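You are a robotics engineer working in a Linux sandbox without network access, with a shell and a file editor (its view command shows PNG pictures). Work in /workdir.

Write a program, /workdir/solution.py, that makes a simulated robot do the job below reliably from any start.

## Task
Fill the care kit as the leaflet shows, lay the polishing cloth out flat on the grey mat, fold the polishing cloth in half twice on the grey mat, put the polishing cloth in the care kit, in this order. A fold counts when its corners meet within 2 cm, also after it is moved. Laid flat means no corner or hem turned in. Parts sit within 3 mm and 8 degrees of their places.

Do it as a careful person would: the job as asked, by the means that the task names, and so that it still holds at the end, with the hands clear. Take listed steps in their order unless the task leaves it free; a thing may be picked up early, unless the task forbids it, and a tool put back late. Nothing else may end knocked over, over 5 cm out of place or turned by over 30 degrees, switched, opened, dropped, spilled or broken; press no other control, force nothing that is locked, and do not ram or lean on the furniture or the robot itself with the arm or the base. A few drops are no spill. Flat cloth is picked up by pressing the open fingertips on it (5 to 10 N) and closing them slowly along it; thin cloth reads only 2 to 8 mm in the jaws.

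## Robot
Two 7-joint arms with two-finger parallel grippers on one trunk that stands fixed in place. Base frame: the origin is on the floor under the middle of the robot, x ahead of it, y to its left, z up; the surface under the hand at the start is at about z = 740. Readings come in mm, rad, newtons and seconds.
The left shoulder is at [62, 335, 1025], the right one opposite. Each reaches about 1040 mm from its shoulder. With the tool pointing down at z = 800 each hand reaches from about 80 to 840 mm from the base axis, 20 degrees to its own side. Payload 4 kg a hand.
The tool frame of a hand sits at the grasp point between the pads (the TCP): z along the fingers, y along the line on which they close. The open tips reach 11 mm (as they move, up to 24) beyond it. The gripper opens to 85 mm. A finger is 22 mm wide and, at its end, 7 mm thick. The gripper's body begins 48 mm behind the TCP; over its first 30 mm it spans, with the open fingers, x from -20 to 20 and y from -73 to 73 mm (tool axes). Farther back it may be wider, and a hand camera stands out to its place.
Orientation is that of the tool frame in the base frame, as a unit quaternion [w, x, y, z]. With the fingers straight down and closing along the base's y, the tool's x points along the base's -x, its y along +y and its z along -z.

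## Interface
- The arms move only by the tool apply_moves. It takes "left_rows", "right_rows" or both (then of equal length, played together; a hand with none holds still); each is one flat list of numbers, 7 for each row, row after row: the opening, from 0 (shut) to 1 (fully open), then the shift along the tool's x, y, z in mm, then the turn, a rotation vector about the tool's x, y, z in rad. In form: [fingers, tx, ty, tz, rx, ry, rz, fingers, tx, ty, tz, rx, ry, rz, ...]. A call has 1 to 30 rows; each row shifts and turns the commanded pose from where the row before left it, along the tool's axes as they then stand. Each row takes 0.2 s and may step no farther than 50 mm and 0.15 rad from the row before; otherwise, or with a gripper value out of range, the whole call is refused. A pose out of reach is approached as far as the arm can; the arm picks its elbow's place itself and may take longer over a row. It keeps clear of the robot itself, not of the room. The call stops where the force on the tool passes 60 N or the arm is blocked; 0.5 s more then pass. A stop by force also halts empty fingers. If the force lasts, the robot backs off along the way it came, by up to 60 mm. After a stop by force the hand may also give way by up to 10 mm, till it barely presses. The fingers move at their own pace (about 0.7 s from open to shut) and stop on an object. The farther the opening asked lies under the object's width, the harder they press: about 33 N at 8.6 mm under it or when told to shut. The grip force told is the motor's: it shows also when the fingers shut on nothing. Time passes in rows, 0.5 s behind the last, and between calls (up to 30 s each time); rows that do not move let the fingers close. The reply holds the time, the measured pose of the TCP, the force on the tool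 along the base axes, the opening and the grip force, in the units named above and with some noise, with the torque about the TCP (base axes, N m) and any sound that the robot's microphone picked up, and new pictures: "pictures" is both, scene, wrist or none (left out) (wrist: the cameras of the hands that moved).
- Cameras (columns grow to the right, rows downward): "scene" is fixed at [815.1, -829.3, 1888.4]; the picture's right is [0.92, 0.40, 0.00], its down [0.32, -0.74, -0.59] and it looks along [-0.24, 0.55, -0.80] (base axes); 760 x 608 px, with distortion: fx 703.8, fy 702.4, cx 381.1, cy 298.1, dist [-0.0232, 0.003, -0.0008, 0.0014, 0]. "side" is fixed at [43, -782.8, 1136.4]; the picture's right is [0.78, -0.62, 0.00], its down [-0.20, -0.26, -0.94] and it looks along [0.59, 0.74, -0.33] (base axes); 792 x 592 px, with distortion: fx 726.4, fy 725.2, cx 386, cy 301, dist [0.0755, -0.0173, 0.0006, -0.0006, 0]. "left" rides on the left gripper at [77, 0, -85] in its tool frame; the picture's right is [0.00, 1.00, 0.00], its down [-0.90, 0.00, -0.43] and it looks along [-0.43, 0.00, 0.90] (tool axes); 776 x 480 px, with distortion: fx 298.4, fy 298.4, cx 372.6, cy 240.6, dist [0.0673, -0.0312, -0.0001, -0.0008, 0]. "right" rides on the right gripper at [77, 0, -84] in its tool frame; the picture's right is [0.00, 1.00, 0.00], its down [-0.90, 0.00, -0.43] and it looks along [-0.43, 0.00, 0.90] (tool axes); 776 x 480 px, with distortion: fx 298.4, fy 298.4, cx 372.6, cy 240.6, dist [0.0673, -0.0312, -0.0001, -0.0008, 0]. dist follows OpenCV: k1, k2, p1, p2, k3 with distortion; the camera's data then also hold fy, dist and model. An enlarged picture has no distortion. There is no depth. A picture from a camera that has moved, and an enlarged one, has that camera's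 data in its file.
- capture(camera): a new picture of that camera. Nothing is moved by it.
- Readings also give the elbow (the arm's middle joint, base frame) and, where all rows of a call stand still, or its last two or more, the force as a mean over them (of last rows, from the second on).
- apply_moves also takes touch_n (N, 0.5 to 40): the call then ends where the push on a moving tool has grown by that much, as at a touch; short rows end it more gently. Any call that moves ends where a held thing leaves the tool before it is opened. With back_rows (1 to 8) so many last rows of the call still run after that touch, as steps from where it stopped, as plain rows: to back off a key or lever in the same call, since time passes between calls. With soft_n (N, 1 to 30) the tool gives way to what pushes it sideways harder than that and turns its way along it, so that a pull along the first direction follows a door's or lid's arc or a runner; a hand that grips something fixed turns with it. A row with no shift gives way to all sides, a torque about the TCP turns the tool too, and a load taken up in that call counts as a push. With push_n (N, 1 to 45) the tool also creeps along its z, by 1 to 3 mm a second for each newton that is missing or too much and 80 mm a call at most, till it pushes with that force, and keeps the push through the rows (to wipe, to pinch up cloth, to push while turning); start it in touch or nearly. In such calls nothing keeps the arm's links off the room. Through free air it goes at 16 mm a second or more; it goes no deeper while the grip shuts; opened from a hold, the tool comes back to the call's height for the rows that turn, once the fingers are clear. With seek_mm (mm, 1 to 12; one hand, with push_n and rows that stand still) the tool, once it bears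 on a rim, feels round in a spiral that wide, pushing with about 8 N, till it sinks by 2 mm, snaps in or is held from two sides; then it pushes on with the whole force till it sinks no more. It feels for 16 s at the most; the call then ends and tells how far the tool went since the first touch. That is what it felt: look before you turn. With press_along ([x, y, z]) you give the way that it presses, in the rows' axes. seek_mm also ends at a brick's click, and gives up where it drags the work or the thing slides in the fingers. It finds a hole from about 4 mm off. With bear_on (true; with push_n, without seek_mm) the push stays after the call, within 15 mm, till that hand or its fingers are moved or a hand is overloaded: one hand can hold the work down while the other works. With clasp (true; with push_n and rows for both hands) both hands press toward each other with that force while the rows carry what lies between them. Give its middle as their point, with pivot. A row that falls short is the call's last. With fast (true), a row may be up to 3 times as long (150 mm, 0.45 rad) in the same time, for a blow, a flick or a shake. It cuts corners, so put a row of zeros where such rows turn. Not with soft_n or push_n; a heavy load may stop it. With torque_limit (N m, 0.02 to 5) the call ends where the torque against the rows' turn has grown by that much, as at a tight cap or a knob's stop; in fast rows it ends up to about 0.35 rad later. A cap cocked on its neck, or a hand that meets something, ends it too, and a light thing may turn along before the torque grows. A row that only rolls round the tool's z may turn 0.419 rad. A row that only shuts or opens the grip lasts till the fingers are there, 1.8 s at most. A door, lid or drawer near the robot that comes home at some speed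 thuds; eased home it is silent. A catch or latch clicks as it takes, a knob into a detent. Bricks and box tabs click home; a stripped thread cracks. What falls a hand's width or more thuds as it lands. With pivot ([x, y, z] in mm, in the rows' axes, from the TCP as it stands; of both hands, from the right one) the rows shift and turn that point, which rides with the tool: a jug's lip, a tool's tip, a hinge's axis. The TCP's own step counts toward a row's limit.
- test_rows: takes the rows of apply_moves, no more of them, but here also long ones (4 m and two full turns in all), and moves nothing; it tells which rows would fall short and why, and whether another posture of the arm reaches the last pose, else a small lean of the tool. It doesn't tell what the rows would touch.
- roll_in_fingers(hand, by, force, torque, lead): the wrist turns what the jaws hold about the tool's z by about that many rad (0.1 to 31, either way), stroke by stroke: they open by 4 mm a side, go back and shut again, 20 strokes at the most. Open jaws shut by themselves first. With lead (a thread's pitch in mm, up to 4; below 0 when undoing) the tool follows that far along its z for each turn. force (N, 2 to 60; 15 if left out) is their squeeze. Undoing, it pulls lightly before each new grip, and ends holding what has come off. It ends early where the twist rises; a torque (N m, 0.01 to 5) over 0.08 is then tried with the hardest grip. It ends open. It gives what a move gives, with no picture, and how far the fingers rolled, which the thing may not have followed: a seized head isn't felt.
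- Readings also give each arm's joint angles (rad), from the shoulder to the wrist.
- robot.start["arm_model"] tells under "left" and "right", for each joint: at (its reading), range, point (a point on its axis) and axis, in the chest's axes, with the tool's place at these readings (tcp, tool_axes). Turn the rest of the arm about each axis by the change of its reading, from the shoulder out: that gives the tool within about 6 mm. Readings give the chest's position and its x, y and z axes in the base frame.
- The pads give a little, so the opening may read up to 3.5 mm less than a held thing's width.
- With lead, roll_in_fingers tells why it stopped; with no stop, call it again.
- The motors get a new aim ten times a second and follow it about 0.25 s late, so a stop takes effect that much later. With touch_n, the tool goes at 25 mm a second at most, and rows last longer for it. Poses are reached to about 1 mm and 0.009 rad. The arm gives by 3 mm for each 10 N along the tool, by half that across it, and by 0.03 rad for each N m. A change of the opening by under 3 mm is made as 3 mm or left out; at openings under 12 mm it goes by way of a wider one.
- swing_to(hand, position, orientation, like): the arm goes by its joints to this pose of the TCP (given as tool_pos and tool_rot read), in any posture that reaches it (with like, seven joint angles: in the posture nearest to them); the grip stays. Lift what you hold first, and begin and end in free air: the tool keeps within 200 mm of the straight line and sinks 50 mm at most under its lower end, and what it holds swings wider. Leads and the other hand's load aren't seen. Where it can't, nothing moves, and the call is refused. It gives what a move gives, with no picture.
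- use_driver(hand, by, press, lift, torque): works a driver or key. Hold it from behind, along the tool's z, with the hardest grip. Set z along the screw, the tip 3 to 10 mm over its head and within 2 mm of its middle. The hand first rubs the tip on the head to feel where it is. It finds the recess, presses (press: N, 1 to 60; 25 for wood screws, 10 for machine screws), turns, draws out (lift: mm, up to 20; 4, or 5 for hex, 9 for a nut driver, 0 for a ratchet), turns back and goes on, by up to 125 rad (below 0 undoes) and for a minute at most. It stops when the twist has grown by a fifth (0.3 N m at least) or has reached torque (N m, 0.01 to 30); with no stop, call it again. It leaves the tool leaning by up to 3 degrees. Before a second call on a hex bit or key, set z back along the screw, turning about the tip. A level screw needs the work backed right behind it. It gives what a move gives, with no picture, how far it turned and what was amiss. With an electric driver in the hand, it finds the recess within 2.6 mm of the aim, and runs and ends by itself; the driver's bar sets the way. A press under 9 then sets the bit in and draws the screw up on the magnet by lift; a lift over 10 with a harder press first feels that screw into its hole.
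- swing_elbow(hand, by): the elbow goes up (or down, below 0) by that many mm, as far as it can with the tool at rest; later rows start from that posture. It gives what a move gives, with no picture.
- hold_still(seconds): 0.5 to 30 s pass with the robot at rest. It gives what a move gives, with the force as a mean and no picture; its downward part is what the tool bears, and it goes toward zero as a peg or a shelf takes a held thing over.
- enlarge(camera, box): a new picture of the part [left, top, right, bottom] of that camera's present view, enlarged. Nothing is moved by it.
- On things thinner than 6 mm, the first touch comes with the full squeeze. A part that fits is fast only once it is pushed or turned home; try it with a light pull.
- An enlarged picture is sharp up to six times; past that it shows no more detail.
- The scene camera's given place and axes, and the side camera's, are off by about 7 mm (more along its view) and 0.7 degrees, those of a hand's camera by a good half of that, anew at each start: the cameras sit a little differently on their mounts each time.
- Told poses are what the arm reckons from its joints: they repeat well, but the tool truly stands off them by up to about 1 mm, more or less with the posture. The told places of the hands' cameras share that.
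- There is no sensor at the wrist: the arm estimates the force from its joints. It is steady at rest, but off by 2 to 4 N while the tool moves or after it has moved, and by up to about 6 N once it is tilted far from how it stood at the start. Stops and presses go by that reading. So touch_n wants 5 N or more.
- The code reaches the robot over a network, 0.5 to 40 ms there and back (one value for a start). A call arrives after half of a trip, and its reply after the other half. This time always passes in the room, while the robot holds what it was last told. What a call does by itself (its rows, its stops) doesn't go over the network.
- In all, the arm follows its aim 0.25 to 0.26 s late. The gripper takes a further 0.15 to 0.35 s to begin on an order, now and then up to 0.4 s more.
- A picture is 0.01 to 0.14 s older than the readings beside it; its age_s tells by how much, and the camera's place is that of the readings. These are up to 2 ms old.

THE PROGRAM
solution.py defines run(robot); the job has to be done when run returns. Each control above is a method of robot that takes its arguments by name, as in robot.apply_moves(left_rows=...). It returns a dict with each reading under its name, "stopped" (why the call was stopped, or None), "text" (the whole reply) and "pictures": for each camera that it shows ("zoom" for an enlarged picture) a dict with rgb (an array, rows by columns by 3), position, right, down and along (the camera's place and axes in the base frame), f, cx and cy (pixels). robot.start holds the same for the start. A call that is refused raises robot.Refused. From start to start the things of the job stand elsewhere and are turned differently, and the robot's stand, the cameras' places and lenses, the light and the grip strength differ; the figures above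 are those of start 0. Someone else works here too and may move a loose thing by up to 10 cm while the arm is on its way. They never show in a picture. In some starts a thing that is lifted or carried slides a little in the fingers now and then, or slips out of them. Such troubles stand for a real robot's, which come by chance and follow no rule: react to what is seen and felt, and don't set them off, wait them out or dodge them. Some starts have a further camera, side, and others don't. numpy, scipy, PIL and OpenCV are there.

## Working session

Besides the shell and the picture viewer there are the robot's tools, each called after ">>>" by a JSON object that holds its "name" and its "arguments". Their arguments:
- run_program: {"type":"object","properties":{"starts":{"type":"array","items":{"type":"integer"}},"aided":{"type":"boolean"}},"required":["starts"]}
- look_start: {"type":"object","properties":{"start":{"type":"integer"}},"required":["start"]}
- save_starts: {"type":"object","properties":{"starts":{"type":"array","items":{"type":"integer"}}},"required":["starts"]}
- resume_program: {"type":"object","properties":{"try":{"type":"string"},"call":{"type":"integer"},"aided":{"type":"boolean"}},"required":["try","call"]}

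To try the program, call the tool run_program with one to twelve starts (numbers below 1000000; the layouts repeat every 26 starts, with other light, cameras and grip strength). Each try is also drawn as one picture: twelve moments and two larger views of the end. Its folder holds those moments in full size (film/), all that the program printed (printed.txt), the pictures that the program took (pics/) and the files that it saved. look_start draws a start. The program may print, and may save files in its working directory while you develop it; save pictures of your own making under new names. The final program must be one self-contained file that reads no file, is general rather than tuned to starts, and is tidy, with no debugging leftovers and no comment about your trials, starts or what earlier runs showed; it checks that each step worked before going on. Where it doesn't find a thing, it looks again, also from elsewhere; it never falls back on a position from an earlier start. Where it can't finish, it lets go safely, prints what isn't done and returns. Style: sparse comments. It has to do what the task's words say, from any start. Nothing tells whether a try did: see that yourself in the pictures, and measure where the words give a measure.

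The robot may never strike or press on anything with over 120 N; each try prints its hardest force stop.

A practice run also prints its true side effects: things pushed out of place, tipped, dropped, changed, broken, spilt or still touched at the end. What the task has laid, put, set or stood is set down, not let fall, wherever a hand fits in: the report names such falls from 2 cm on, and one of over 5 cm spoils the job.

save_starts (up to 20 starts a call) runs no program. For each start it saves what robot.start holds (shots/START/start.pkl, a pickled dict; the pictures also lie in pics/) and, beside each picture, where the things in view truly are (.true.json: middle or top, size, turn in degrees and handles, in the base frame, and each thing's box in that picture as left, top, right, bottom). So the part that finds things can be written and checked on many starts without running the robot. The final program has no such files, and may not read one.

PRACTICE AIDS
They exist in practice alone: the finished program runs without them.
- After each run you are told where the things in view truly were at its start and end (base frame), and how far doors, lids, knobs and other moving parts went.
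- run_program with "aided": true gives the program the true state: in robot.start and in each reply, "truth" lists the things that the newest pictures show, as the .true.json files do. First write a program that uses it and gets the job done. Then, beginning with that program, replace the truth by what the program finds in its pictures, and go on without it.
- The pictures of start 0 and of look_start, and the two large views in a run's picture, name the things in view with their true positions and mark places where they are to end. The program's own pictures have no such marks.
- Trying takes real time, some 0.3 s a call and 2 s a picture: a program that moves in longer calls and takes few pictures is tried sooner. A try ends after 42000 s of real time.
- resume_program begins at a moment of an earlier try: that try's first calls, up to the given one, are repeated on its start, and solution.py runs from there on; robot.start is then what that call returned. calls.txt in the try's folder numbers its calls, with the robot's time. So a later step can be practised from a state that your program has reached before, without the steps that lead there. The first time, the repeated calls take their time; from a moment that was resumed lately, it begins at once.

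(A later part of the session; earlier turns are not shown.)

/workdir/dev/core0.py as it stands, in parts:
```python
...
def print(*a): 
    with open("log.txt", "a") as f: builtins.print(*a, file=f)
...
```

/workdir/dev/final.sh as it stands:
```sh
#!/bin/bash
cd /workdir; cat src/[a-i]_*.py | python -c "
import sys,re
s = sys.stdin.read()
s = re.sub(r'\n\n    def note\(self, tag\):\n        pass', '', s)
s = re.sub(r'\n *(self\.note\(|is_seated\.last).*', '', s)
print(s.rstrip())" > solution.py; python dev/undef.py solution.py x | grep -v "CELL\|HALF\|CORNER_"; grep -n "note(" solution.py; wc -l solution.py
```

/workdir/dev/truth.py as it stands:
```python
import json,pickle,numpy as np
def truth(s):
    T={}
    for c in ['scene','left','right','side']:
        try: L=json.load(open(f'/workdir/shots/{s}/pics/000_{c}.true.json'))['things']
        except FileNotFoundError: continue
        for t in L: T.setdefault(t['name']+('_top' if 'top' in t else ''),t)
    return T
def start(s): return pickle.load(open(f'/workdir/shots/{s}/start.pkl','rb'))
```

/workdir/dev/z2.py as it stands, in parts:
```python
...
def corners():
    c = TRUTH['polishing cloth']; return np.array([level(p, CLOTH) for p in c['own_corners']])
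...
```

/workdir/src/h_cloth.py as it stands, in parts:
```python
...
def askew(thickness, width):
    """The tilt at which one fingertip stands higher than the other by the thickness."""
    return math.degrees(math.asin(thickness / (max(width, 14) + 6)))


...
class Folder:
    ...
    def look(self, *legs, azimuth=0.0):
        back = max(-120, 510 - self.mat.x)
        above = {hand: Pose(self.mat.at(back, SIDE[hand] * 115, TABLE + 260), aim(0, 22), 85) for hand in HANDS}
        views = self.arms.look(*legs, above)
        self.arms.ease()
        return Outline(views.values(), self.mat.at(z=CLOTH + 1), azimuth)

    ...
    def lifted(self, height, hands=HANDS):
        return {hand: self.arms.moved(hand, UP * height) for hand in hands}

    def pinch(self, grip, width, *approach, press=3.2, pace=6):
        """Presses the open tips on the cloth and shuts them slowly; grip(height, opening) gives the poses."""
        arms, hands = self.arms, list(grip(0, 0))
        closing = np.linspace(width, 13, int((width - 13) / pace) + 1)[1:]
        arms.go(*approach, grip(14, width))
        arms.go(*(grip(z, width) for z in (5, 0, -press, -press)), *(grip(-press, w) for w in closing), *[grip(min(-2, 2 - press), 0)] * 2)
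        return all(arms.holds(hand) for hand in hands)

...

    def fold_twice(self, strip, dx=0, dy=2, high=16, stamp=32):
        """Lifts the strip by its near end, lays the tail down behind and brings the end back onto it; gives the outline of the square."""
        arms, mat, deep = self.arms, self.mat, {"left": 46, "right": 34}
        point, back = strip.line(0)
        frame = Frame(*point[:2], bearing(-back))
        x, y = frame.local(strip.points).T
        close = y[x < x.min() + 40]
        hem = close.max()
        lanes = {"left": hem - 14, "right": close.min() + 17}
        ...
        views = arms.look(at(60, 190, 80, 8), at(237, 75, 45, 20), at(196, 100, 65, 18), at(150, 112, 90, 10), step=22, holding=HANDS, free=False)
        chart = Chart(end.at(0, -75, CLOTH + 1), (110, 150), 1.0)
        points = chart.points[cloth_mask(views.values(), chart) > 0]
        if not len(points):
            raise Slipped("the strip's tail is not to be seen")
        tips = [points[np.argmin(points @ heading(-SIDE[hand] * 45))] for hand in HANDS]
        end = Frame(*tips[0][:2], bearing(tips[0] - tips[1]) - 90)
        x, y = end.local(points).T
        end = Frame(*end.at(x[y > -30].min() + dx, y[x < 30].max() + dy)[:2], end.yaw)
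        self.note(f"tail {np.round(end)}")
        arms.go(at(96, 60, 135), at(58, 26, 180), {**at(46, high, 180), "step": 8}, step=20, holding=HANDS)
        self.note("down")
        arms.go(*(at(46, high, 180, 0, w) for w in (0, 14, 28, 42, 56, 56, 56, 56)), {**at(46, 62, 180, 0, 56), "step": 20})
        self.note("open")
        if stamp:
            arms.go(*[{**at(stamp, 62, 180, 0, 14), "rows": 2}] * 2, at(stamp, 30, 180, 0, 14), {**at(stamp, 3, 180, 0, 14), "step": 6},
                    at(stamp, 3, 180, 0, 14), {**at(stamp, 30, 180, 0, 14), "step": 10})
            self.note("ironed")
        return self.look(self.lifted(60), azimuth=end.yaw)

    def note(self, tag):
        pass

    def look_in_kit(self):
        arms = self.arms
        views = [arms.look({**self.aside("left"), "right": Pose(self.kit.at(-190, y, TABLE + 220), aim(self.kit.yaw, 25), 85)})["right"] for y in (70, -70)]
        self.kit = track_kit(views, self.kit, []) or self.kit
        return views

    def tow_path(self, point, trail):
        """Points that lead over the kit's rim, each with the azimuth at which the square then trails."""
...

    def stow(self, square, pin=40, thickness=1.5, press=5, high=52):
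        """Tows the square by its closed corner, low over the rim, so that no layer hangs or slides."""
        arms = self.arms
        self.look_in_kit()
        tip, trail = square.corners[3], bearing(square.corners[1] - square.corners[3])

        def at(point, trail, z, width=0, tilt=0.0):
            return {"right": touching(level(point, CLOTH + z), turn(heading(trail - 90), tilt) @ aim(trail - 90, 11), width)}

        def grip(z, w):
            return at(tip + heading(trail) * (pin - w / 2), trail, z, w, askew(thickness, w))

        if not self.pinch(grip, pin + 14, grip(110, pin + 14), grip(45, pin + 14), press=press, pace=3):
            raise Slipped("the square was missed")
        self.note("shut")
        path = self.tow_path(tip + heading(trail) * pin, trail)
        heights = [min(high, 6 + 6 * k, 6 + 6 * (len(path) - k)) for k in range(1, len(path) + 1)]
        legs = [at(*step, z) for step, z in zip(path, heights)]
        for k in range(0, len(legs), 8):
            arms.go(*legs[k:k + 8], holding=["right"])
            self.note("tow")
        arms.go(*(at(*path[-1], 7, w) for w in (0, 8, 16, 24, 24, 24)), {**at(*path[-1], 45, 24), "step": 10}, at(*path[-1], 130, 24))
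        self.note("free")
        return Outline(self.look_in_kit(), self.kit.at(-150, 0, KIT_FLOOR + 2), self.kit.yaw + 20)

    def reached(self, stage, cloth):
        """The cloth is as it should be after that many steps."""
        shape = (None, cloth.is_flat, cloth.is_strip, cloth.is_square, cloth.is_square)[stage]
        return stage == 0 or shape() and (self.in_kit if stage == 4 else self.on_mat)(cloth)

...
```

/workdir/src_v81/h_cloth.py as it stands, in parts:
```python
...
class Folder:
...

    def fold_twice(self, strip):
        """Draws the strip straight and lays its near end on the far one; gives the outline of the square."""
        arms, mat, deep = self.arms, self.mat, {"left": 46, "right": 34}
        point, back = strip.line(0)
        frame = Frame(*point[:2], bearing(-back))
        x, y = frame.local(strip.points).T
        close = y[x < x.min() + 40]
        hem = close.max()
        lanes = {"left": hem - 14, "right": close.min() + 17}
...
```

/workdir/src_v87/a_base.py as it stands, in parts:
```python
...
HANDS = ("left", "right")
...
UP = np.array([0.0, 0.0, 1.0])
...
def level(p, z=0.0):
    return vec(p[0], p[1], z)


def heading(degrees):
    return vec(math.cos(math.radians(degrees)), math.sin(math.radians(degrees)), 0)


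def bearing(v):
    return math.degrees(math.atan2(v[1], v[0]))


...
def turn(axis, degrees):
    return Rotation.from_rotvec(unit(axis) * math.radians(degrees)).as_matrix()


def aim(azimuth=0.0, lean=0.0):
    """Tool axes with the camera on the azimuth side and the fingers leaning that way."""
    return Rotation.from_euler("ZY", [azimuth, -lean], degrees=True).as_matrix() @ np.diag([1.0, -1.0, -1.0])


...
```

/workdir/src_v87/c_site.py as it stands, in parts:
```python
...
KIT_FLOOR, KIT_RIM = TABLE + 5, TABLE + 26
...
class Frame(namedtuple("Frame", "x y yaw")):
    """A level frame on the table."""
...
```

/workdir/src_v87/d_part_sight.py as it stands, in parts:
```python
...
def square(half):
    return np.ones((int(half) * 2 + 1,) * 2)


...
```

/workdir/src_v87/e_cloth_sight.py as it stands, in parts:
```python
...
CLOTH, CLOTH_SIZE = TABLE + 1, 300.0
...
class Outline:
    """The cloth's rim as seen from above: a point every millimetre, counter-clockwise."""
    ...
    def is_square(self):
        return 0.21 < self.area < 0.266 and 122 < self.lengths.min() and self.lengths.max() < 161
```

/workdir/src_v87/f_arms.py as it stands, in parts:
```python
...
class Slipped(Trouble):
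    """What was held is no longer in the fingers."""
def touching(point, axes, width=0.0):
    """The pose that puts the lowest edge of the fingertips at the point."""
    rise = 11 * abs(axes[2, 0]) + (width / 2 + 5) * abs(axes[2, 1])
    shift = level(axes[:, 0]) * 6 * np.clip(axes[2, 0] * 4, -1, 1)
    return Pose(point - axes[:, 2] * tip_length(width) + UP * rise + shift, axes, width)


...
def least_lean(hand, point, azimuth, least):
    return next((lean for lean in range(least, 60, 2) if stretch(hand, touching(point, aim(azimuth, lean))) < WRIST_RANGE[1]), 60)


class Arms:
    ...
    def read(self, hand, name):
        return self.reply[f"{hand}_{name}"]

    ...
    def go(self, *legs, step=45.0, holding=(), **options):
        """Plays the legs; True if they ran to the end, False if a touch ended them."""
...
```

View /workdir/view/m.png

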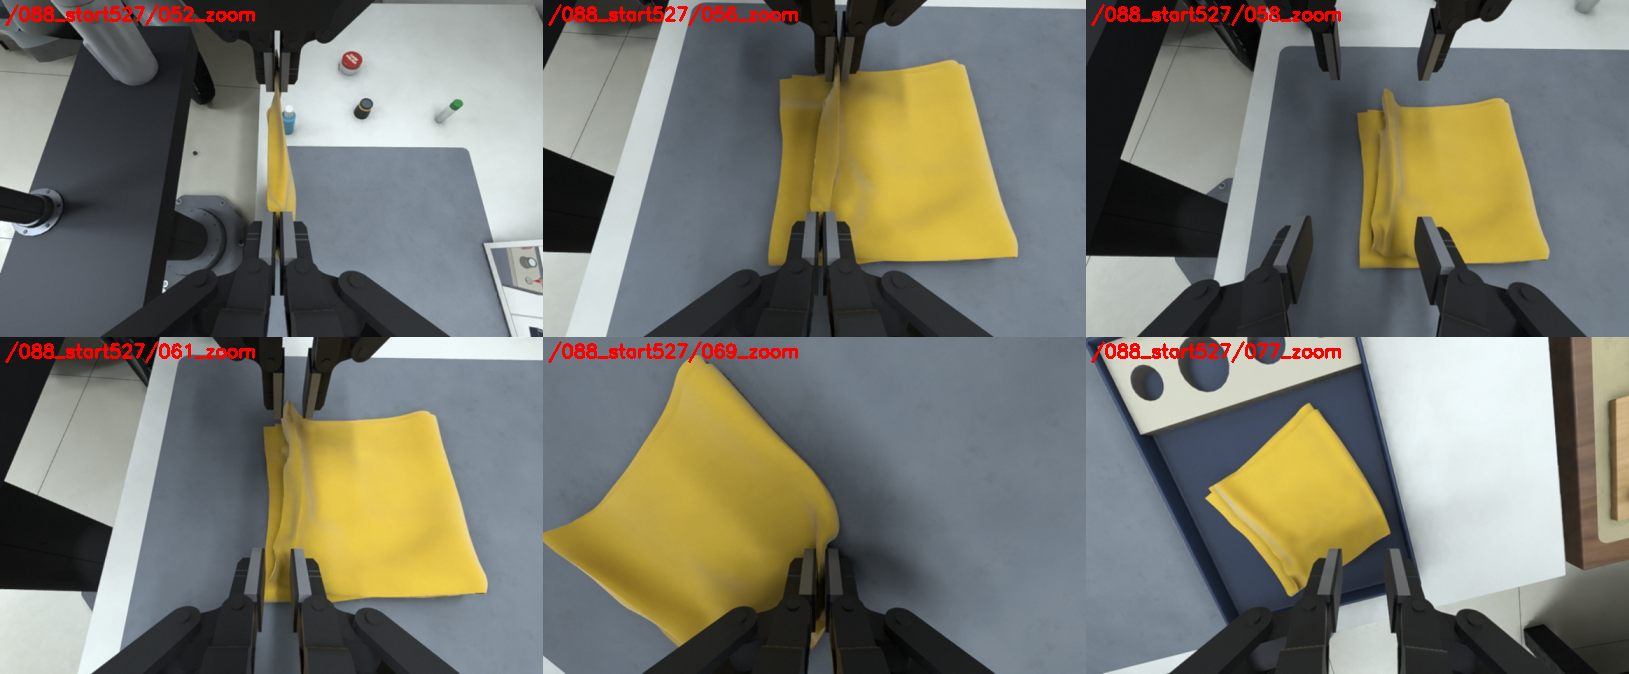

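View /workdir/view/m2.png

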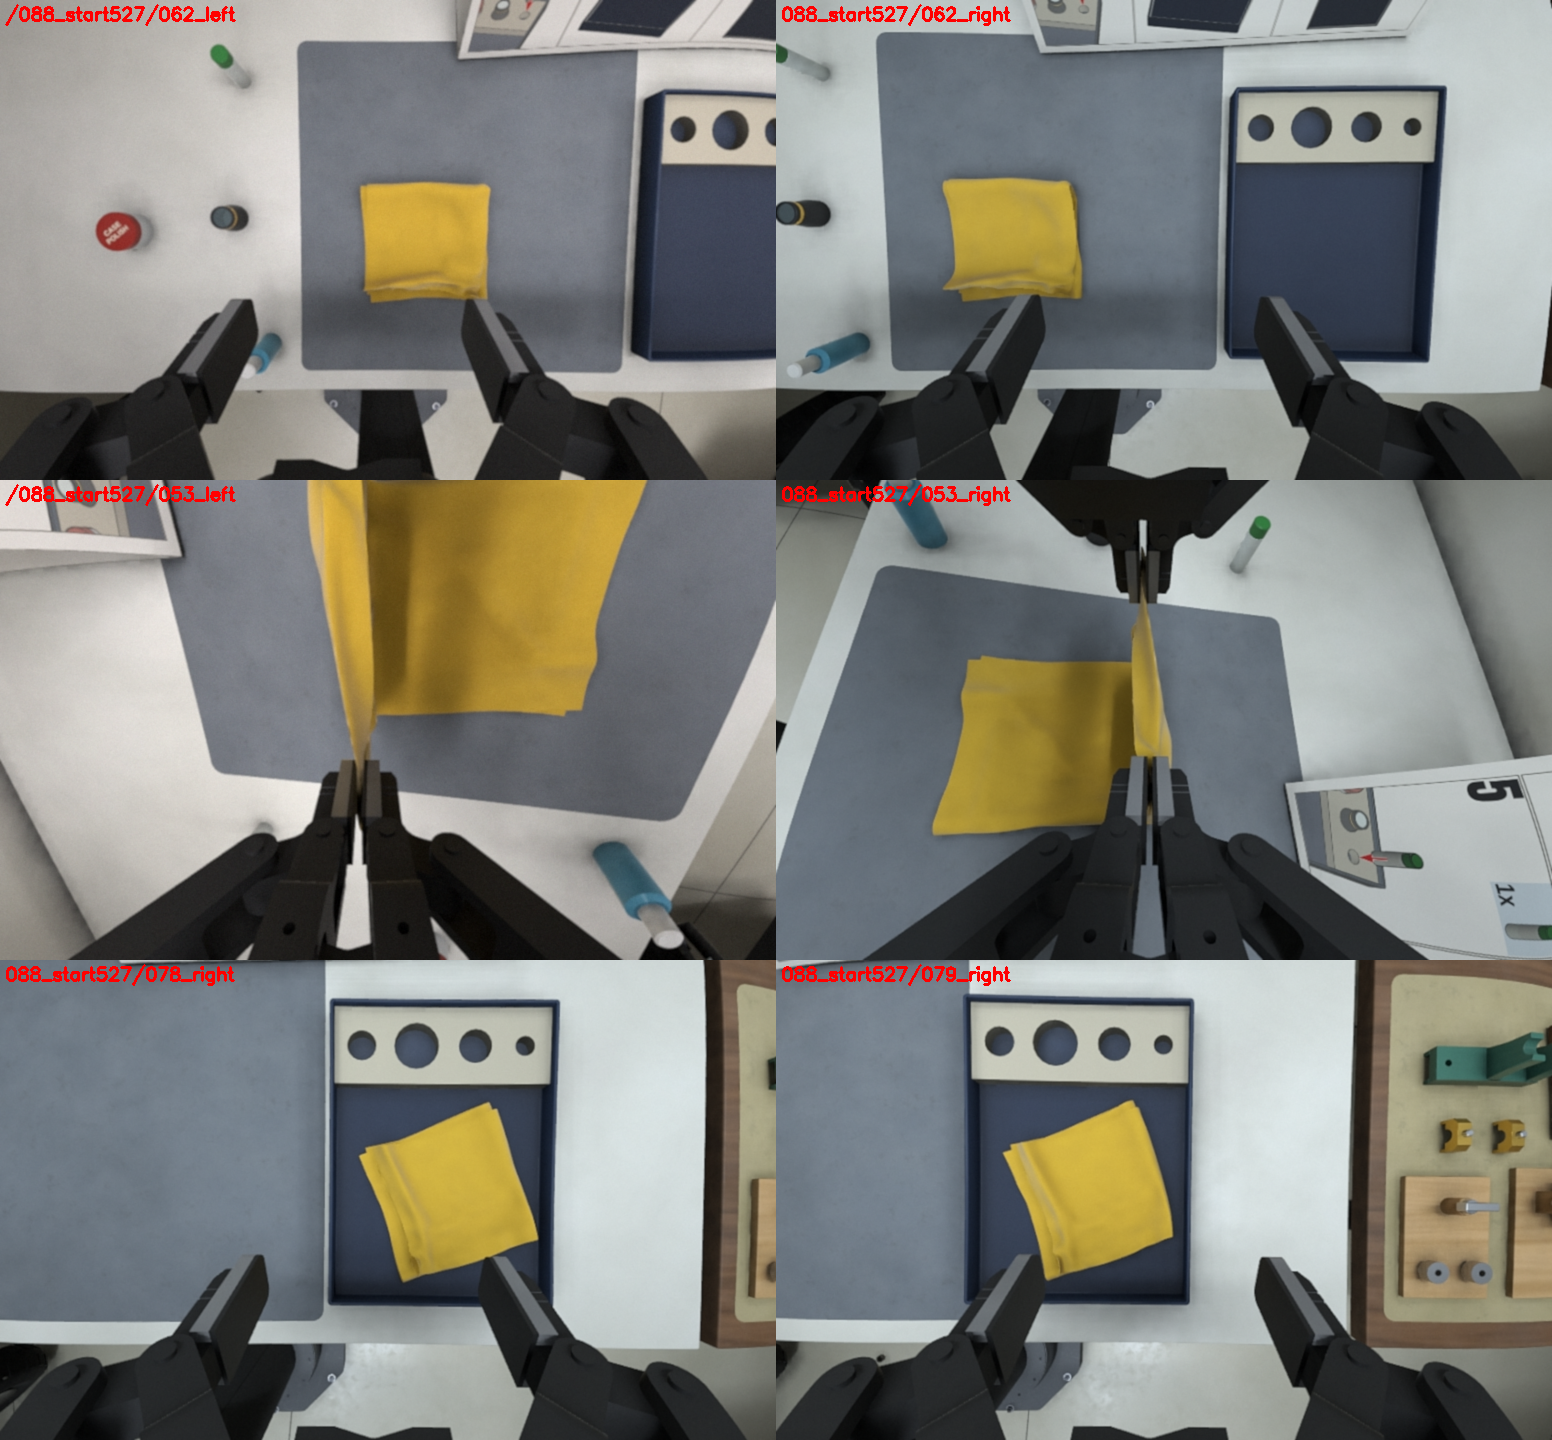

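```bash
cd /workdir && cp -r src src_v88 && cat dev/t8.py && python - <<'E'
import re
p='src/h_cloth.py'; s=open(p).read()
s=s.replace('def fold_twice(self, strip, dx=0, dy=2, high=16, stamp=32):','def fold_twice(self, strip):')
s=s.replace('end = Frame(*end.at(x[y > -30].min() + dx, y[x < 30].max() + dy)[:2], end.yaw)','end = Frame(*end.at(x[y > -30].min(), y[x < 30].max() - 3)[:2], end.yaw)')
old=s[s.index('        arms.go(at(96, 60, 135)'):s.index('        return self.look(self.lifted(60), azimuth=end.yaw)')]
new='''        arms.go(at(86, 60, 135), at(48, 26, 180), {**at(36, 16, 180), "step": 8}, step=20, holding=HANDS)
        self.note("down")

        # Let go, the end drops forward; the ridge that the pinch leaves behind it is pressed flat.
        arms.go(*(at(36, 16, 180, 0, w) for w in (0, 14, 28, 42, 56, 56, 56, 56)), {**at(36, 62, 180, 0, 56), "step": 20})
        self.note("open")
        arms.go(*({**at(22, z, 180, 0, 14), "rows": rows} for z, rows in ((62, 2), (62, 2), (30, 1), (3, 5), (3, 1), (30, 3))))
        self.note("ironed")
'''
s=s.replace(old,new)
old=s[s.index('    def stow(self'):s.index('    def reached(')]
new='''    def stow(self, square, pin=40):
        """Tows the square by its closed corner, low over the rim, so that no layer hangs or slides."""
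        arms = self.arms
        self.look_in_kit()
        tip, trail = square.corners[3], bearing(square.corners[1] - square.corners[3])
        lean = least_lean("right", tip + heading(trail) * pin + UP * 80, trail - 90, 11)

        def at(point, trail, z, width=0, tilt=0.0):
            return {"right": touching(level(point, CLOTH + z), turn(heading(trail - 90), tilt) @ aim(trail - 90, lean), width)}

        def grip(z, w):
            return at(tip + heading(trail) * (pin - w / 2), trail, z, w, askew(1.5, w))

        if not self.pinch(grip, pin + 14, at(tip, trail, 110, pin + 14), grip(45, pin + 14), press=5, pace=3):
            raise Slipped("the square was missed")
        self.note("shut")
        path = self.tow_path(tip + heading(trail) * pin, trail)
        legs = [at(*step, min(52, 6 + 6 * k, 6 + 6 * (len(path) - k))) for k, step in enumerate(path, 1)]
        for k in range(0, len(legs), 8):
            arms.go(*legs[k:k + 8], holding=["right"])
            self.note("tow")
        arms.go(*(at(*path[-1], 7, w) for w in (0, 8, 16, 24, 24, 24)), {**at(*path[-1], 45, 24), "step": 10}, at(*path[-1], 130, 24))
        self.note("free")
        return Outline(self.look_in_kit(), self.kit.at(-150, 0, KIT_FLOOR + 2), self.kit.yaw + 20)

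'''
s=s.replace(old,new)
open(p,'w').write(s)
p='src/e_cloth_sight.py'; s=open(p).read()
s=s.replace('return 0.21 < self.area < 0.266 and 122 < self.lengths.min() and self.lengths.max() < 161','return 0.2 < self.area < 0.28 and 120 < self.lengths.min() and self.lengths.max() < 167')
open(p,'w').write(s)
E
```

```text
# dry run with made-up outlines: catches plain bugs and reach trouble
import sys,os; sys.path.insert(0,'/workdir/dev')
from fake import Fake
from truth import start
import inspect
os.makedirs('/tmp/start0',exist_ok=True); os.chdir('/tmp/start0'); open('log.txt','w')
exec(''.join(open('/workdir/src/'+f).read() for f in sorted(os.listdir('/workdir/src')) if f[0]<'i'))
SHAPE=[None]
def cloth_mask(views,chart):
    fr,hx,hy=SHAPE[0]; x,y=np.moveaxis(fr.local(chart.points),-1,0); return np.uint8((abs(x)<hx)&(abs(y)<hy))
class F(Fake):
    def apply_moves(s,**k):
        for h in HANDS:
            rows=k.get(h+'_rows')
            if not rows: continue
            p=np.array(s.r[h+'_tool_pos']); q=s.r[h+'_tool_rot']; A=Rotation.from_quat([*q[1:],q[0]]); L=[]
            for w in np.reshape(rows,(-1,7)):
                p=p+A.apply(w[1:4]); A=A*Rotation.from_rotvec(w[4:]); L.append(stretch(h,Pose(p,A.as_matrix())))
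            if max(L)>712 or min(L)<280: print('   reach',h,int(min(L)),int(max(L)),[f.function for f in inspect.stack()[2:5]])
        k.pop('pictures',None); return Fake.apply_moves(s,**k)
Arms.look=lambda self,*legs,free=True,**o:(self.go(*legs,**o),{h:None for h in HANDS})[1]
Arms.ease=lambda self:None
track_kit=lambda v,k,e:k
def rec(f,mx,my):
    look=f.look; shapes=[(Frame(mx-70,my,0),60,130),(Frame(mx-70,my+60,0),40,190),(Frame(mx-70,my+110,0),40,200),(Frame(mx-130,my,45),150,150)]
    def fake(*a,**k):
        if shapes: SHAPE[0]=shapes.pop(0)
        return look(*a,**k)
    SHAPE[0]=(Frame(*f.kit.at(-160)[:2],0),74,74); c=look(); f.look=fake
    try: f.shake_out(c)
    except Trouble as e: print('   rec',repr(e),len(shapes))
    f.look=look
Arms.holds=lambda s,h:True
for mx in (565,615,665,715):
  for my in (-60,-10,40,90):
    print(mx,my); rb=F(start(0)); arms=Arms(rb); mat=Frame(mx,my,0); kit=Frame(mx+92,my-322,0); f=Folder(arms,mat,kit)
    for h in HANDS: arms.swing(h,Pose(vec(520,SIDE[h]*230,1000),aim(0,28)))
    SHAPE[0]=(Frame(mx,my,0),135,140); cloth=f.look(); f.flatten(cloth); f.look(); f.tug(cloth,1); f.look(); f.tug(cloth,-1); [f.brush(cloth,k) for k in range(4)]; rec(f,mx,my)
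    for sg in (1,-1):
        Outline.breadth=lambda s,t,sg=sg: 70-np.sign(t.place[1]-s.centre[1])*sg
        SHAPE[0]=(Frame(mx,my,0),135,140); f.slants=[0,0]; f.smooth=lambda c:c; f.flatten(f.look())
        SHAPE[0]=(Frame(mx-60,my+30,f.slants[-1]),140,140); c=f.look(); t=f.best_edge(c,-f.slants[-1]); print('   next',sg,t and int(bearing(t['left'].place-t['right'].place)-90))
        if t: f.flatten(c)
    SHAPE[0]=(Frame(mx,my,0),148,148); cloth=f.look()
    az=-np.interp(mx,(565,615),(11,20)); e=vec(mx-np.interp(mx,(565,615),(30,43))-8,my-10,0)+heading(az+90)*70
    SHAPE[0]=(Frame(*e[:2],az),150,74); f.note=lambda t: print('   ',t) if t[:4] in ('lean',) else 0; strip=f.fold_once(cloth); ok=f.reached(2,strip)
    SHAPE[0]=(Frame(min(710,mx+60)-55,my+60,0),74,74); sq=f.fold_twice(strip); ok2=f.reached(3,sq)
    p=f.tow_path(sq.corners[2]+heading(45)*40,45); print('   tow',len(p),[(*np.round(kit.local(q)).astype(int).tolist(),int(a)) for q,a in p[3::4]+p[-1:]])
    SHAPE[0]=(Frame(*kit.at(-160)[:2],20),74,74); r=f.stow(sq); print('  t',rb.r['t'],ok,ok2,f.reached(4,r))
```

```bash
cd /workdir && python - <<'E'
p='dev/t8.py'; s=open(p).read()
s=s.replace("SHAPE[0]=(Frame(min(710,mx+60)-55,my+60,0),74,74)","SHAPE[0]=(Frame(min(560,mx-125)+12+72,my+118-72,0),72,72)")
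s=s.replace("p=f.tow_path(sq.corners[2]+heading(45)*40,45)","p=f.tow_path(sq.corners[3]+heading(135)*40,135); print('   lean',least_lean('right',sq.corners[3]+heading(135)*40+UP*80,45,11))")
open(p,'w').write(s)
E
OMP_NUM_THREADS=1 timeout 500 python dev/t8.py 2>&1 | grep -v "next" | cut -c1-220
```

```text
565 -60
    lean 10
   lean 11
   tow 35 [(-101, 279, 116), (-111, 232, 103), (-121, 185, 94), (-132, 138, 88), (-139, 91, 86), (-138, 43, 87), (-136, -5, 89), (-158, -46, 79), (-179, -75, 72)]
  t 355.6 True True True
565 -10
    lean 10
   lean 11
   tow 35 [(-101, 279, 116), (-111, 232, 103), (-121, 185, 94), (-132, 138, 88), (-139, 91, 86), (-138, 43, 87), (-136, -5, 89), (-158, -46, 79), (-179, -75, 72)]
  t 355.6 True True True
565 40
   reach right 517 712 ['pinch', 'spread', 'flatten']
    lean 12
   lean 11
   tow 35 [(-101, 279, 116), (-111, 232, 103), (-121, 185, 94), (-132, 138, 88), (-139, 91, 86), (-138, 43, 87), (-136, -5, 89), (-158, -46, 79), (-179, -75, 72)]
  t 356.0 True True True
565 90
    lean 18
   lean 11
   tow 35 [(-101, 279, 116), (-111, 232, 103), (-121, 185, 94), (-132, 138, 88), (-139, 91, 86), (-138, 43, 87), (-136, -5, 89), (-158, -46, 79), (-179, -75, 72)]
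  t 356.2 True True True
615 -60
    lean 10
   lean 11
   tow 35 [(-101, 279, 116), (-111, 232, 103), (-121, 185, 94), (-132, 138, 88), (-139, 91, 86), (-138, 43, 87), (-136, -5, 89), (-158, -46, 79), (-179, -75, 72)]
  t 357.8 True True True
615 -10
    lean 16
   lean 11
   tow 35 [(-101, 279, 116), (-111, 232, 103), (-121, 185, 94), (-132, 138, 88), (-139, 91, 86), (-138, 43, 87), (-136, -5, 89), (-158, -46, 79), (-179, -75, 72)]
  t 357.8 True True True
615 40
    lean 20
   lean 11
   tow 35 [(-101, 279, 116), (-111, 232, 103), (-121, 185, 94), (-132, 138, 88), (-139, 91, 86), (-138, 43, 87), (-136, -5, 89), (-158, -46, 79), (-179, -75, 72)]
  t 358.2 True True True
615 90
    lean 26
   lean 11
   tow 35 [(-101, 279, 116), (-111, 232, 103), (-121, 185, 94), (-132, 138, 88), (-139, 91, 86), (-138, 43, 87), (-136, -5, 89), (-158, -46, 79), (-179, -75, 72)]
  t 358.0 True True True
665 -60
    lean 20
   lean 11
   tow 35 [(-101, 279, 116), (-111, 232, 103), (-121, 185, 94), (-132, 138, 88), (-139, 91, 86), (-138, 43, 87), (-136, -5, 89), (-158, -46, 79), (-179, -75, 72)]
  t 358.8 True True True
665 -10
    lean 24
   lean 11
   tow 35 [(-101, 279, 116), (-111, 232, 103), (-121, 185, 94), (-132, 138, 88), (-139, 91, 86), (-138, 43, 87), (-136, -5, 89), (-158, -46, 79), (-179, -75, 72)]
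  t 358.8 True True True
665 40
   reach left 508 712 ['pinch', 'spread', 'flatten']
    lean 28
   lean 11
   tow 35 [(-101, 279, 116), (-111, 232, 103), (-121, 185, 94), (-132, 138, 88), (-139, 91, 86), (-138, 43, 87), (-136, -5, 89), (-158, -46, 79), (-179, -75, 72)]
  t 359.0 True True True
665 90
    lean 36
   lean 11
   tow 35 [(-101, 279, 116), (-111, 232, 103), (-121, 185, 94), (-132, 138, 88), (-139, 91, 86), (-138, 43, 87), (-136, -5, 89), (-158, -46, 79), (-179, -75, 72)]
  t 359.4 True True True
715 -60
    lean 30
   lean 11
   tow 34 [(-125, 278, 118), (-129, 230, 107), (-133, 182, 99), (-137, 134, 94), (-139, 87, 92), (-137, 39, 91), (-136, -9, 91), (-163, -49, 79), (-176, -69, 75)]
  t 358.6 True True True
715 -10
    lean 32
   lean 11
   tow 34 [(-125, 278, 118), (-129, 230, 107), (-133, 182, 99), (-137, 134, 94), (-139, 87, 92), (-137, 39, 91), (-136, -9, 91), (-163, -49, 79), (-176, -69, 75)]
  t 358.4 True True True
715 40
    lean 38
   lean 11
   tow 34 [(-125, 278, 118), (-129, 230, 107), (-133, 182, 99), (-137, 134, 94), (-139, 87, 92), (-137, 39, 91), (-136, -9, 91), (-163, -49, 79), (-176, -69, 75)]
  t 358.6 True True True
715 90
    lean 44
   reach right 702 713 ['fold_once', '<module>']
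   reach right 560 712 ['fold_once', '<module>']
   lean 13
   tow 34 [(-125, 278, 118), (-129, 230, 107), (-133, 182, 99), (-137, 134, 94), (-139, 87, 92), (-137, 39, 91), (-136, -9, 91), (-163, -49, 79), (-176, -69, 75)]
   reach right 492 714 ['pinch', 'stow', '<module>']
  t 357.0 True True True
```

```bash
cd /workdir && dev/final.sh && python -c "import ast;ast.parse(open('solution.py').read())" && grep -n "truth\|open(\|log(" solution.py; cp solution.py dev/final_089.py
```

```text
unused local y0 in hide_hand
unused local y1 in hide_hand
unused local z0 in hide_hand
unused local z1 in hide_hand
unused local outlines in calibrate
unused local frames in calibrate
unused local chart in candidates
unused local depth in telltale
unused local run in __init__
unused local s in split
unused local pictures in look
unused local change in facing
unused local tip in room
unused local half in room
unused local back in search
unused local height in search
unused local azimuth in search
unused local lean in viewpoints
unused local ahead in viewpoints
unused local arms in check_sockets
unused local back in look
unused local splay in edge_grips
unused local lean in apart
unused local lack in tug
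unused local out in tug
unused local ahead in at
unused local up in at
unused local spare in at
unused local arms in look_in_kit
unused local x in survey
1558 solution.py
183:            tone = np.log(view.sample(view.rgb.max(2), chart.points) + 10)
358:               "grey": ramp(np.log(np.minimum(top, b + 10)), 3.4, 5)}[part.colour]
359:        trim = ramp(np.log(rgb.min(2) + 10), 4.3, 5.3)
360:    edges = edge_directions(np.log(rgb + 10))
582:    def is_open(self):
1341:        while cloth.is_open() and self.on_mat(cloth):
```

>>> {"name": "run_program", "arguments": {"starts": [598,599,605,612,617,619], "aided": false}}

```text
start 598: the program ran to its end; ended at 1336 s after 444 calls; force stops 0; side effects: none; picture: runs/089_start598/film.png
truly, at the start (base frame, mm): link tube middle [605.0, 358.0, 769.0], turned -48.0 degrees; cleaner bottle middle [671.0, 206.0, 776.0], turned 177.0 degrees; polish tin middle [589.0, 259.0, 754.0], turned 154.0 degrees; black loupe middle [766.0, 289.0, 757.0], turned -10.0 degrees; polishing cloth middle [627.0, -71.0, 748.0], its own corners [[506.0, -50.0, 741.0], [457.0, -130.0, 749.0], [724.0, -157.0, 741.0], [728.0, 84.0, 742.0]], 44% lying open; grey mat top [615.0, -60.0, 740.0], turned -90.0 degrees; care kit top [557.0, -382.0, 745.0], turned -90.0 degrees; care kit middle [595.0, -382.0, 753.0], turned -90.0 degrees
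truly, at the end (base frame, mm): link tube middle [707.0, -467.0, 774.0], turned -61.0 degrees; cleaner bottle middle [707.0, -300.0, 781.0], turned -175.0 degrees; polish tin middle [708.0, -356.0, 759.0], turned 155.0 degrees; black loupe middle [708.0, -417.0, 762.0], turned -15.0 degrees; polishing cloth middle [540.0, -22.0, 747.0], its own corners [[484.0, 172.0, 741.0], [607.0, 0.0, 754.0], [523.0, -229.0, 742.0], [650.0, -4.0, 756.0]], 41% lying open; grey mat top [615.0, -60.0, 740.0], turned -90.0 degrees; care kit top [557.0, -382.0, 745.0], turned -90.0 degrees; care kit middle [595.0, -382.0, 753.0], turned -90.0 degrees; steel clamp nut middle [478.0, -744.0, 755.0], turned -90.0 degrees; tool rest middle [545.0, -766.0, 765.0], turned -90.0 degrees; clamp board middle [512.0, -766.0, 753.0], turned -90.0 degrees; steel clamp nut middle [478.0, -788.0, 755.0], turned -90.0 degrees; brass bearing cap middle [618.0, -770.0, 752.0], turned -90.0 degrees; brass bearing cap middle [618.0, -826.0, 752.0], turned -90.0 degrees; headstock middle [690.0, -798.0, 769.0], turned -90.0 degrees
Stopped: too many attempts have failed
Not done: lay the cloth flat; fold it once; fold it again; put it in the kit

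start 599: the program ran to its end; ended at 897 s after 286 calls; force stops 0; side effects: none; picture: runs/089_start599/film.png
truly, at the start (base frame, mm): link tube middle [663.0, 289.0, 769.0], turned 45.0 degrees; cleaner bottle middle [741.0, 306.0, 776.0], turned 0.0 degrees; polish tin middle [769.0, 427.0, 754.0], turned 79.0 degrees; black loupe middle [667.0, 229.0, 757.0], turned 131.0 degrees; polishing cloth middle [710.0, -27.0, 748.0], its own corners [[600.0, 24.0, 741.0], [531.0, -37.0, 748.0], [783.0, -134.0, 741.0], [853.0, 94.0, 741.0]], 44% lying open; grey mat top [715.0, -10.0, 740.0], turned -90.0 degrees; care kit top [657.0, -332.0, 745.0], turned -90.0 degrees
truly, at the end (base frame, mm): link tube middle [817.0, -409.0, 774.0], turned 40.0 degrees; cleaner bottle middle [811.0, -242.0, 781.0], turned -8.0 degrees; polish tin middle [813.0, -299.0, 759.0], turned 40.0 degrees; black loupe middle [816.0, -358.0, 762.0], turned -98.0 degrees; polishing cloth middle [662.0, -332.0, 749.0], its own corners [[686.0, -229.0, 751.0], [694.0, -235.0, 748.0], [690.0, -245.0, 760.0], [686.0, -241.0, 757.0]], 26% lying open; grey mat top [715.0, -10.0, 740.0], turned -90.0 degrees; care kit top [664.0, -330.0, 745.0], turned -88.0 degrees; care kit middle [702.0, -329.0, 753.0], turned -88.0 degrees; care kit leaflet middle [1020.0, -83.0, 873.0], turned -90.0 degrees; steel clamp nut middle [578.0, -694.0, 755.0], turned -90.0 degrees; tool rest middle [645.0, -716.0, 765.0], turned -90.0 degrees
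The kit is filled, and the cloth lies folded in it.

start 605: the program ran to its end; ended at 975 s after 318 calls; force stops 0; side effects: none; picture: runs/089_start605/film.png
truly, at the start (base frame, mm): link tube middle [719.0, 203.0, 769.0], turned 174.0 degrees; cleaner bottle middle [400.0, 178.0, 776.0], turned 180.0 degrees; polish tin middle [541.0, 337.0, 754.0], turned -51.0 degrees; black loupe middle [557.0, 218.0, 757.0], turned 67.0 degrees; polishing cloth middle [546.0, -59.0, 748.0], its own corners [[426.0, -30.0, 741.0], [374.0, -103.0, 742.0], [635.0, -151.0, 741.0], [660.0, 88.0, 742.0]], 44% lying open; grey mat top [565.0, -60.0, 740.0], turned -90.0 degrees; care kit top [507.0, -382.0, 745.0], turned -90.0 degrees; care kit middle [545.0, -382.0, 753.0], turned -90.0 degrees; care kit leaflet middle [848.0, -254.0, 873.0], turned -87.0 degrees
truly, at the end (base frame, mm): link tube middle [658.0, -467.0, 774.0], turned 170.0 degrees; cleaner bottle middle [657.0, -299.0, 781.0], turned 173.0 degrees; polish tin middle [658.0, -356.0, 759.0], turned -55.0 degrees; black loupe middle [658.0, -416.0, 762.0], turned 68.0 degrees; polishing cloth middle [499.0, -401.0, 751.0], its own corners [[543.0, -316.0, 755.0], [537.0, -333.0, 752.0], [532.0, -310.0, 746.0], [550.0, -320.0, 747.0]], 24% lying open; grey mat top [565.0, -60.0, 740.0], turned -90.0 degrees; care kit top [507.0, -382.0, 745.0], turned -90.0 degrees; care kit middle [545.0, -382.0, 753.0], turned -90.0 degrees; care kit leaflet middle [848.0, -254.0, 873.0], turned -87.0 degrees; steel clamp nut middle [428.0, -744.0, 755.0], turned -90.0 degrees; tool rest middle [495.0, -766.0, 765.0], turned -90.0 degrees
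The kit is filled, and the cloth lies folded in it.

start 612: the program ran to its end; ended at 1341 s after 430 calls; force stops 0; side effects: none; picture: runs/089_start612/film.png
truly, at the start (base frame, mm): link tube middle [388.0, 343.0, 769.0], turned 60.0 degrees; cleaner bottle middle [617.0, 380.0, 776.0], turned 22.0 degrees; polish tin middle [444.0, 495.0, 754.0], turned 142.0 degrees; black loupe middle [621.0, 303.0, 757.0], turned -77.0 degrees; polishing cloth middle [592.0, 107.0, 748.0], its own corners [[471.0, 107.0, 741.0], [433.0, 33.0, 742.0], [697.0, 27.0, 742.0], [673.0, 272.0, 743.0]], 44% lying open; grey mat top [565.0, 90.0, 740.0], turned -90.0 degrees; care kit top [507.0, -232.0, 745.0], turned -90.0 degrees; care kit middle [545.0, -232.0, 753.0], turned -90.0 degrees; care kit leaflet middle [842.0, -79.0, 873.0], turned -93.0 degrees
truly, at the end (base frame, mm): link tube middle [657.0, -316.0, 774.0], turned 45.0 degrees; cleaner bottle middle [657.0, -150.0, 781.0], turned 15.0 degrees; polish tin middle [657.0, -206.0, 759.0], turned 115.0 degrees; black loupe middle [657.0, -266.0, 762.0], turned 5.0 degrees; polishing cloth middle [450.0, 134.0, 747.0], its own corners [[579.0, 93.0, 747.0], [433.0, 317.0, 742.0], [514.0, 125.0, 741.0], [448.0, -35.0, 742.0]], 47% lying open; grey mat top [565.0, 90.0, 740.0], turned -90.0 degrees; care kit top [507.0, -232.0, 745.0], turned -90.0 degrees; care kit middle [545.0, -232.0, 753.0], turned -90.0 degrees; care kit leaflet middle [842.0, -79.0, 873.0], turned -93.0 degrees
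Stopped: too many attempts have failed
Not done: lay the cloth flat; fold it once; fold it again; put it in the kit

start 617: the program ran to its end; ended at 582 s after 195 calls; force stops 0; side effects: none; picture: runs/089_start617/film.png
truly, at the start (base frame, mm): link tube middle [679.0, 487.0, 769.0], turned -84.0 degrees; cleaner bottle middle [479.0, 480.0, 776.0], turned 174.0 degrees; polish tin middle [703.0, 408.0, 754.0], turned 132.0 degrees; black loupe middle [498.0, 306.0, 757.0], turned 138.0 degrees; polishing cloth middle [687.0, 155.0, 747.0], its own corners [[565.0, 168.0, 741.0], [521.0, 91.0, 744.0], [788.0, 74.0, 741.0], [782.0, 315.0, 742.0]], 44% lying open; grey mat top [665.0, 90.0, 740.0], turned -90.0 degrees; care kit top [607.0, -232.0, 745.0], turned -90.0 degrees; care kit middle [645.0, -232.0, 753.0], turned -90.0 degrees
truly, at the end (base frame, mm): link tube middle [757.0, -318.0, 774.0], turned -103.0 degrees; cleaner bottle middle [758.0, -150.0, 781.0], turned 137.0 degrees; polish tin middle [759.0, -208.0, 759.0], turned 108.0 degrees; black loupe middle [757.0, -267.0, 762.0], turned 132.0 degrees; polishing cloth middle [603.0, -244.0, 750.0], its own corners [[646.0, -155.0, 750.0], [650.0, -176.0, 749.0], [642.0, -156.0, 747.0], [656.0, -164.0, 746.0]], 25% lying open; grey mat top [665.0, 90.0, 740.0], turned -90.0 degrees; care kit top [607.0, -232.0, 745.0], turned -90.0 degrees; care kit middle [645.0, -232.0, 753.0], turned -90.0 degrees; care kit leaflet middle [953.0, 16.0, 873.0], turned -93.0 degrees; tool rest middle [595.0, -616.0, 765.0], turned -90.0 degrees
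The kit is filled, and the cloth lies folded in it.

start 619: the program ran to its end; ended at 1303 s after 451 calls; force stops 0; side effects: none; picture: runs/089_start619/film.png
truly, at the start (base frame, mm): link tube middle [628.0, 377.0, 769.0], turned 177.0 degrees; cleaner bottle middle [556.0, 235.0, 776.0], turned -39.0 degrees; polish tin middle [767.0, 262.0, 754.0], turned 4.0 degrees; black loupe middle [863.0, 220.0, 757.0], turned -161.0 degrees; polishing cloth middle [588.0, 41.0, 748.0], its own corners [[472.0, 80.0, 741.0], [412.0, 13.0, 743.0], [671.0, -58.0, 741.0], [716.0, 177.0, 742.0]], 44% lying open; grey mat top [615.0, -10.0, 740.0], turned -90.0 degrees; care kit top [557.0, -332.0, 745.0], turned -90.0 degrees; care kit middle [595.0, -332.0, 753.0], turned -90.0 degrees; care kit leaflet middle [886.0, -103.0, 873.0], turned -88.0 degrees
truly, at the end (base frame, mm): link tube middle [708.0, -417.0, 774.0], turned 171.0 degrees; cleaner bottle middle [707.0, -250.0, 781.0], turned -39.0 degrees; polish tin middle [707.0, -307.0, 759.0], turned 1.0 degrees; black loupe middle [708.0, -367.0, 762.0], turned 171.0 degrees; polishing cloth middle [541.0, 30.0, 747.0], its own corners [[714.0, 50.0, 742.0], [499.0, 120.0, 748.0], [509.0, -113.0, 742.0], [462.0, 151.0, 749.0]], 44% lying open; grey mat top [615.0, -10.0, 740.0], turned -90.0 degrees; care kit top [557.0, -332.0, 745.0], turned -90.0 degrees; care kit middle [595.0, -332.0, 753.0], turned -90.0 degrees; care kit leaflet middle [886.0, -103.0, 873.0], turned -88.0 degrees
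Stopped: too many attempts have failed
Not done: lay the cloth flat; fold it once; fold it again; put it in the kit
```

```bash
cd /workdir; uptime; for d in runs/089_*; do echo $d $(ls $d/pics/*.png | wc -l); stat -c '%y' $d/calls.txt; done; head -c 1500 runs/089_start617/calls.txt; ls runs/089_start617/pics | grep png | tr '\n' ' '
```

```text
 08:01:38 up 2 days,  2:20,  0 users,  load average: 0.08, 0.04, 0.01
runs/089_start598 148
1970-01-01 00:00:00.000000000 +0000
runs/089_start599 124
1970-01-01 00:00:00.000000000 +0000
runs/089_start605 129
1970-01-01 00:00:00.000000000 +0000
runs/089_start612 163
1970-01-01 00:00:00.000000000 +0000
runs/089_start617 86
1970-01-01 00:00:00.000000000 +0000
runs/089_start619 136
1970-01-01 00:00:00.000000000 +0000
1 6.7 s swing_to
2 16.3 s swing_to
3 17.2 s apply_moves
4 21.7 s apply_moves
5 25.5 s apply_moves
6 28.6 s apply_moves
7 41.4 s apply_moves
8 43.5 s apply_moves
9 44.9 s apply_moves
10 53.0 s apply_moves
11 56.1 s apply_moves
12 57.0 s apply_moves
13 58.7 s apply_moves
14 61.4 s apply_moves
15 64.5 s apply_moves
16 67.0 s apply_moves
17 68.8 s apply_moves
18 74.9 s apply_moves
19 78.8 s apply_moves
20 79.7 s apply_moves
21 81.3 s apply_moves
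22 83.2 s apply_moves
23 86.1 s apply_moves
24 87.9 s swing_to
25 89.6 s apply_moves
26 91.0 s apply_moves
27 93.0 s apply_moves
28 95.5 s swing_to
29 97.7 s apply_moves
30 99.8 s apply_moves
31 112.7 s apply_moves
32 115.5 s apply_moves
33 116.2 s apply_moves
34 117.8 s apply_moves
35 120.3 s apply_moves
36 123.4 s apply_moves
37 126.2 s apply_moves
38 128.3 s apply_moves
39 134.6 s apply_moves
40 138.9 s apply_moves
41 139.8 s apply_moves
42 141.4 s apply_moves
43 143.1 s apply_moves
44 144.6 s apply_moves
45 147.1 s apply_moves
46 149.9 s swing_to
47 151.6 s apply_moves
48 152.9 s apply_moves
49 156.4 s swing_to
50 159.3 s apply_moves
51 160.8 s apply_moves
52 166.6 s apply_moves
53 172.1 s apply_moves
54 173.0 s apply_moves
55 174.6 s apply_moves
56 176.5 s apply_moves
57 179.6 s apply_moves
58 180.9 s swing_to
59 182.6 s apply_moves
60 183.9 s apply_moves
61 187.7 s apply_moves
62 190.3 s apply_moves
63 191.7 s apply_moves
64 197.0 s apply_moves
65 199.3 s apply_moves
66 200.0 s apply_moves
67 201.7 s apply_moves
68 204.2 s apply_mov000_left.png 000_right.png 000_scene.png 000_side.png 005_left.png 005_right.png 006_left.png 006_right.png 008_left.png 008_right.png 009_left.png 013_left.png 014_left.png 024_right.png 025_right.png 029_right.png 036_right.png 037_right.png 041_left.png 042_left.png 052_right.png 053_right.png 058_right.png 065_right.png 066_right.png 069_right.png 070_right.png 074_right.png 080_right.png 081_right.png 084_left.png 085_left.png 093_right.png 094_right.png 098_right.png 107_right.png 108_right.png 109_left.png 109_right.png 112_left.png 112_right.png 123_left.png 123_right.png 126_left.png 126_right.png 128_left.png 128_right.png 130_left.png 130_right.png 133_left.png 133_right.png 135_left.png 135_right.png 138_left.png 138_right.png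 140_left.png 140_right.png 152_left.png 152_right.png 165_left.png 165_right.png 184_left.png 184_right.png 194_left.png 194_right.png 196_left.png 196_right.png 198_left.png 198_right.png 205_left.png 205_right.png 210_left.png 213_left.png 213_right.png 218_left.png 218_right.png 220_left.png 220_right.png 221_left.png 221_right.png 231_left.png 231_right.png 232_left.png 232_right.png 234_right.png 235_right.png 
```

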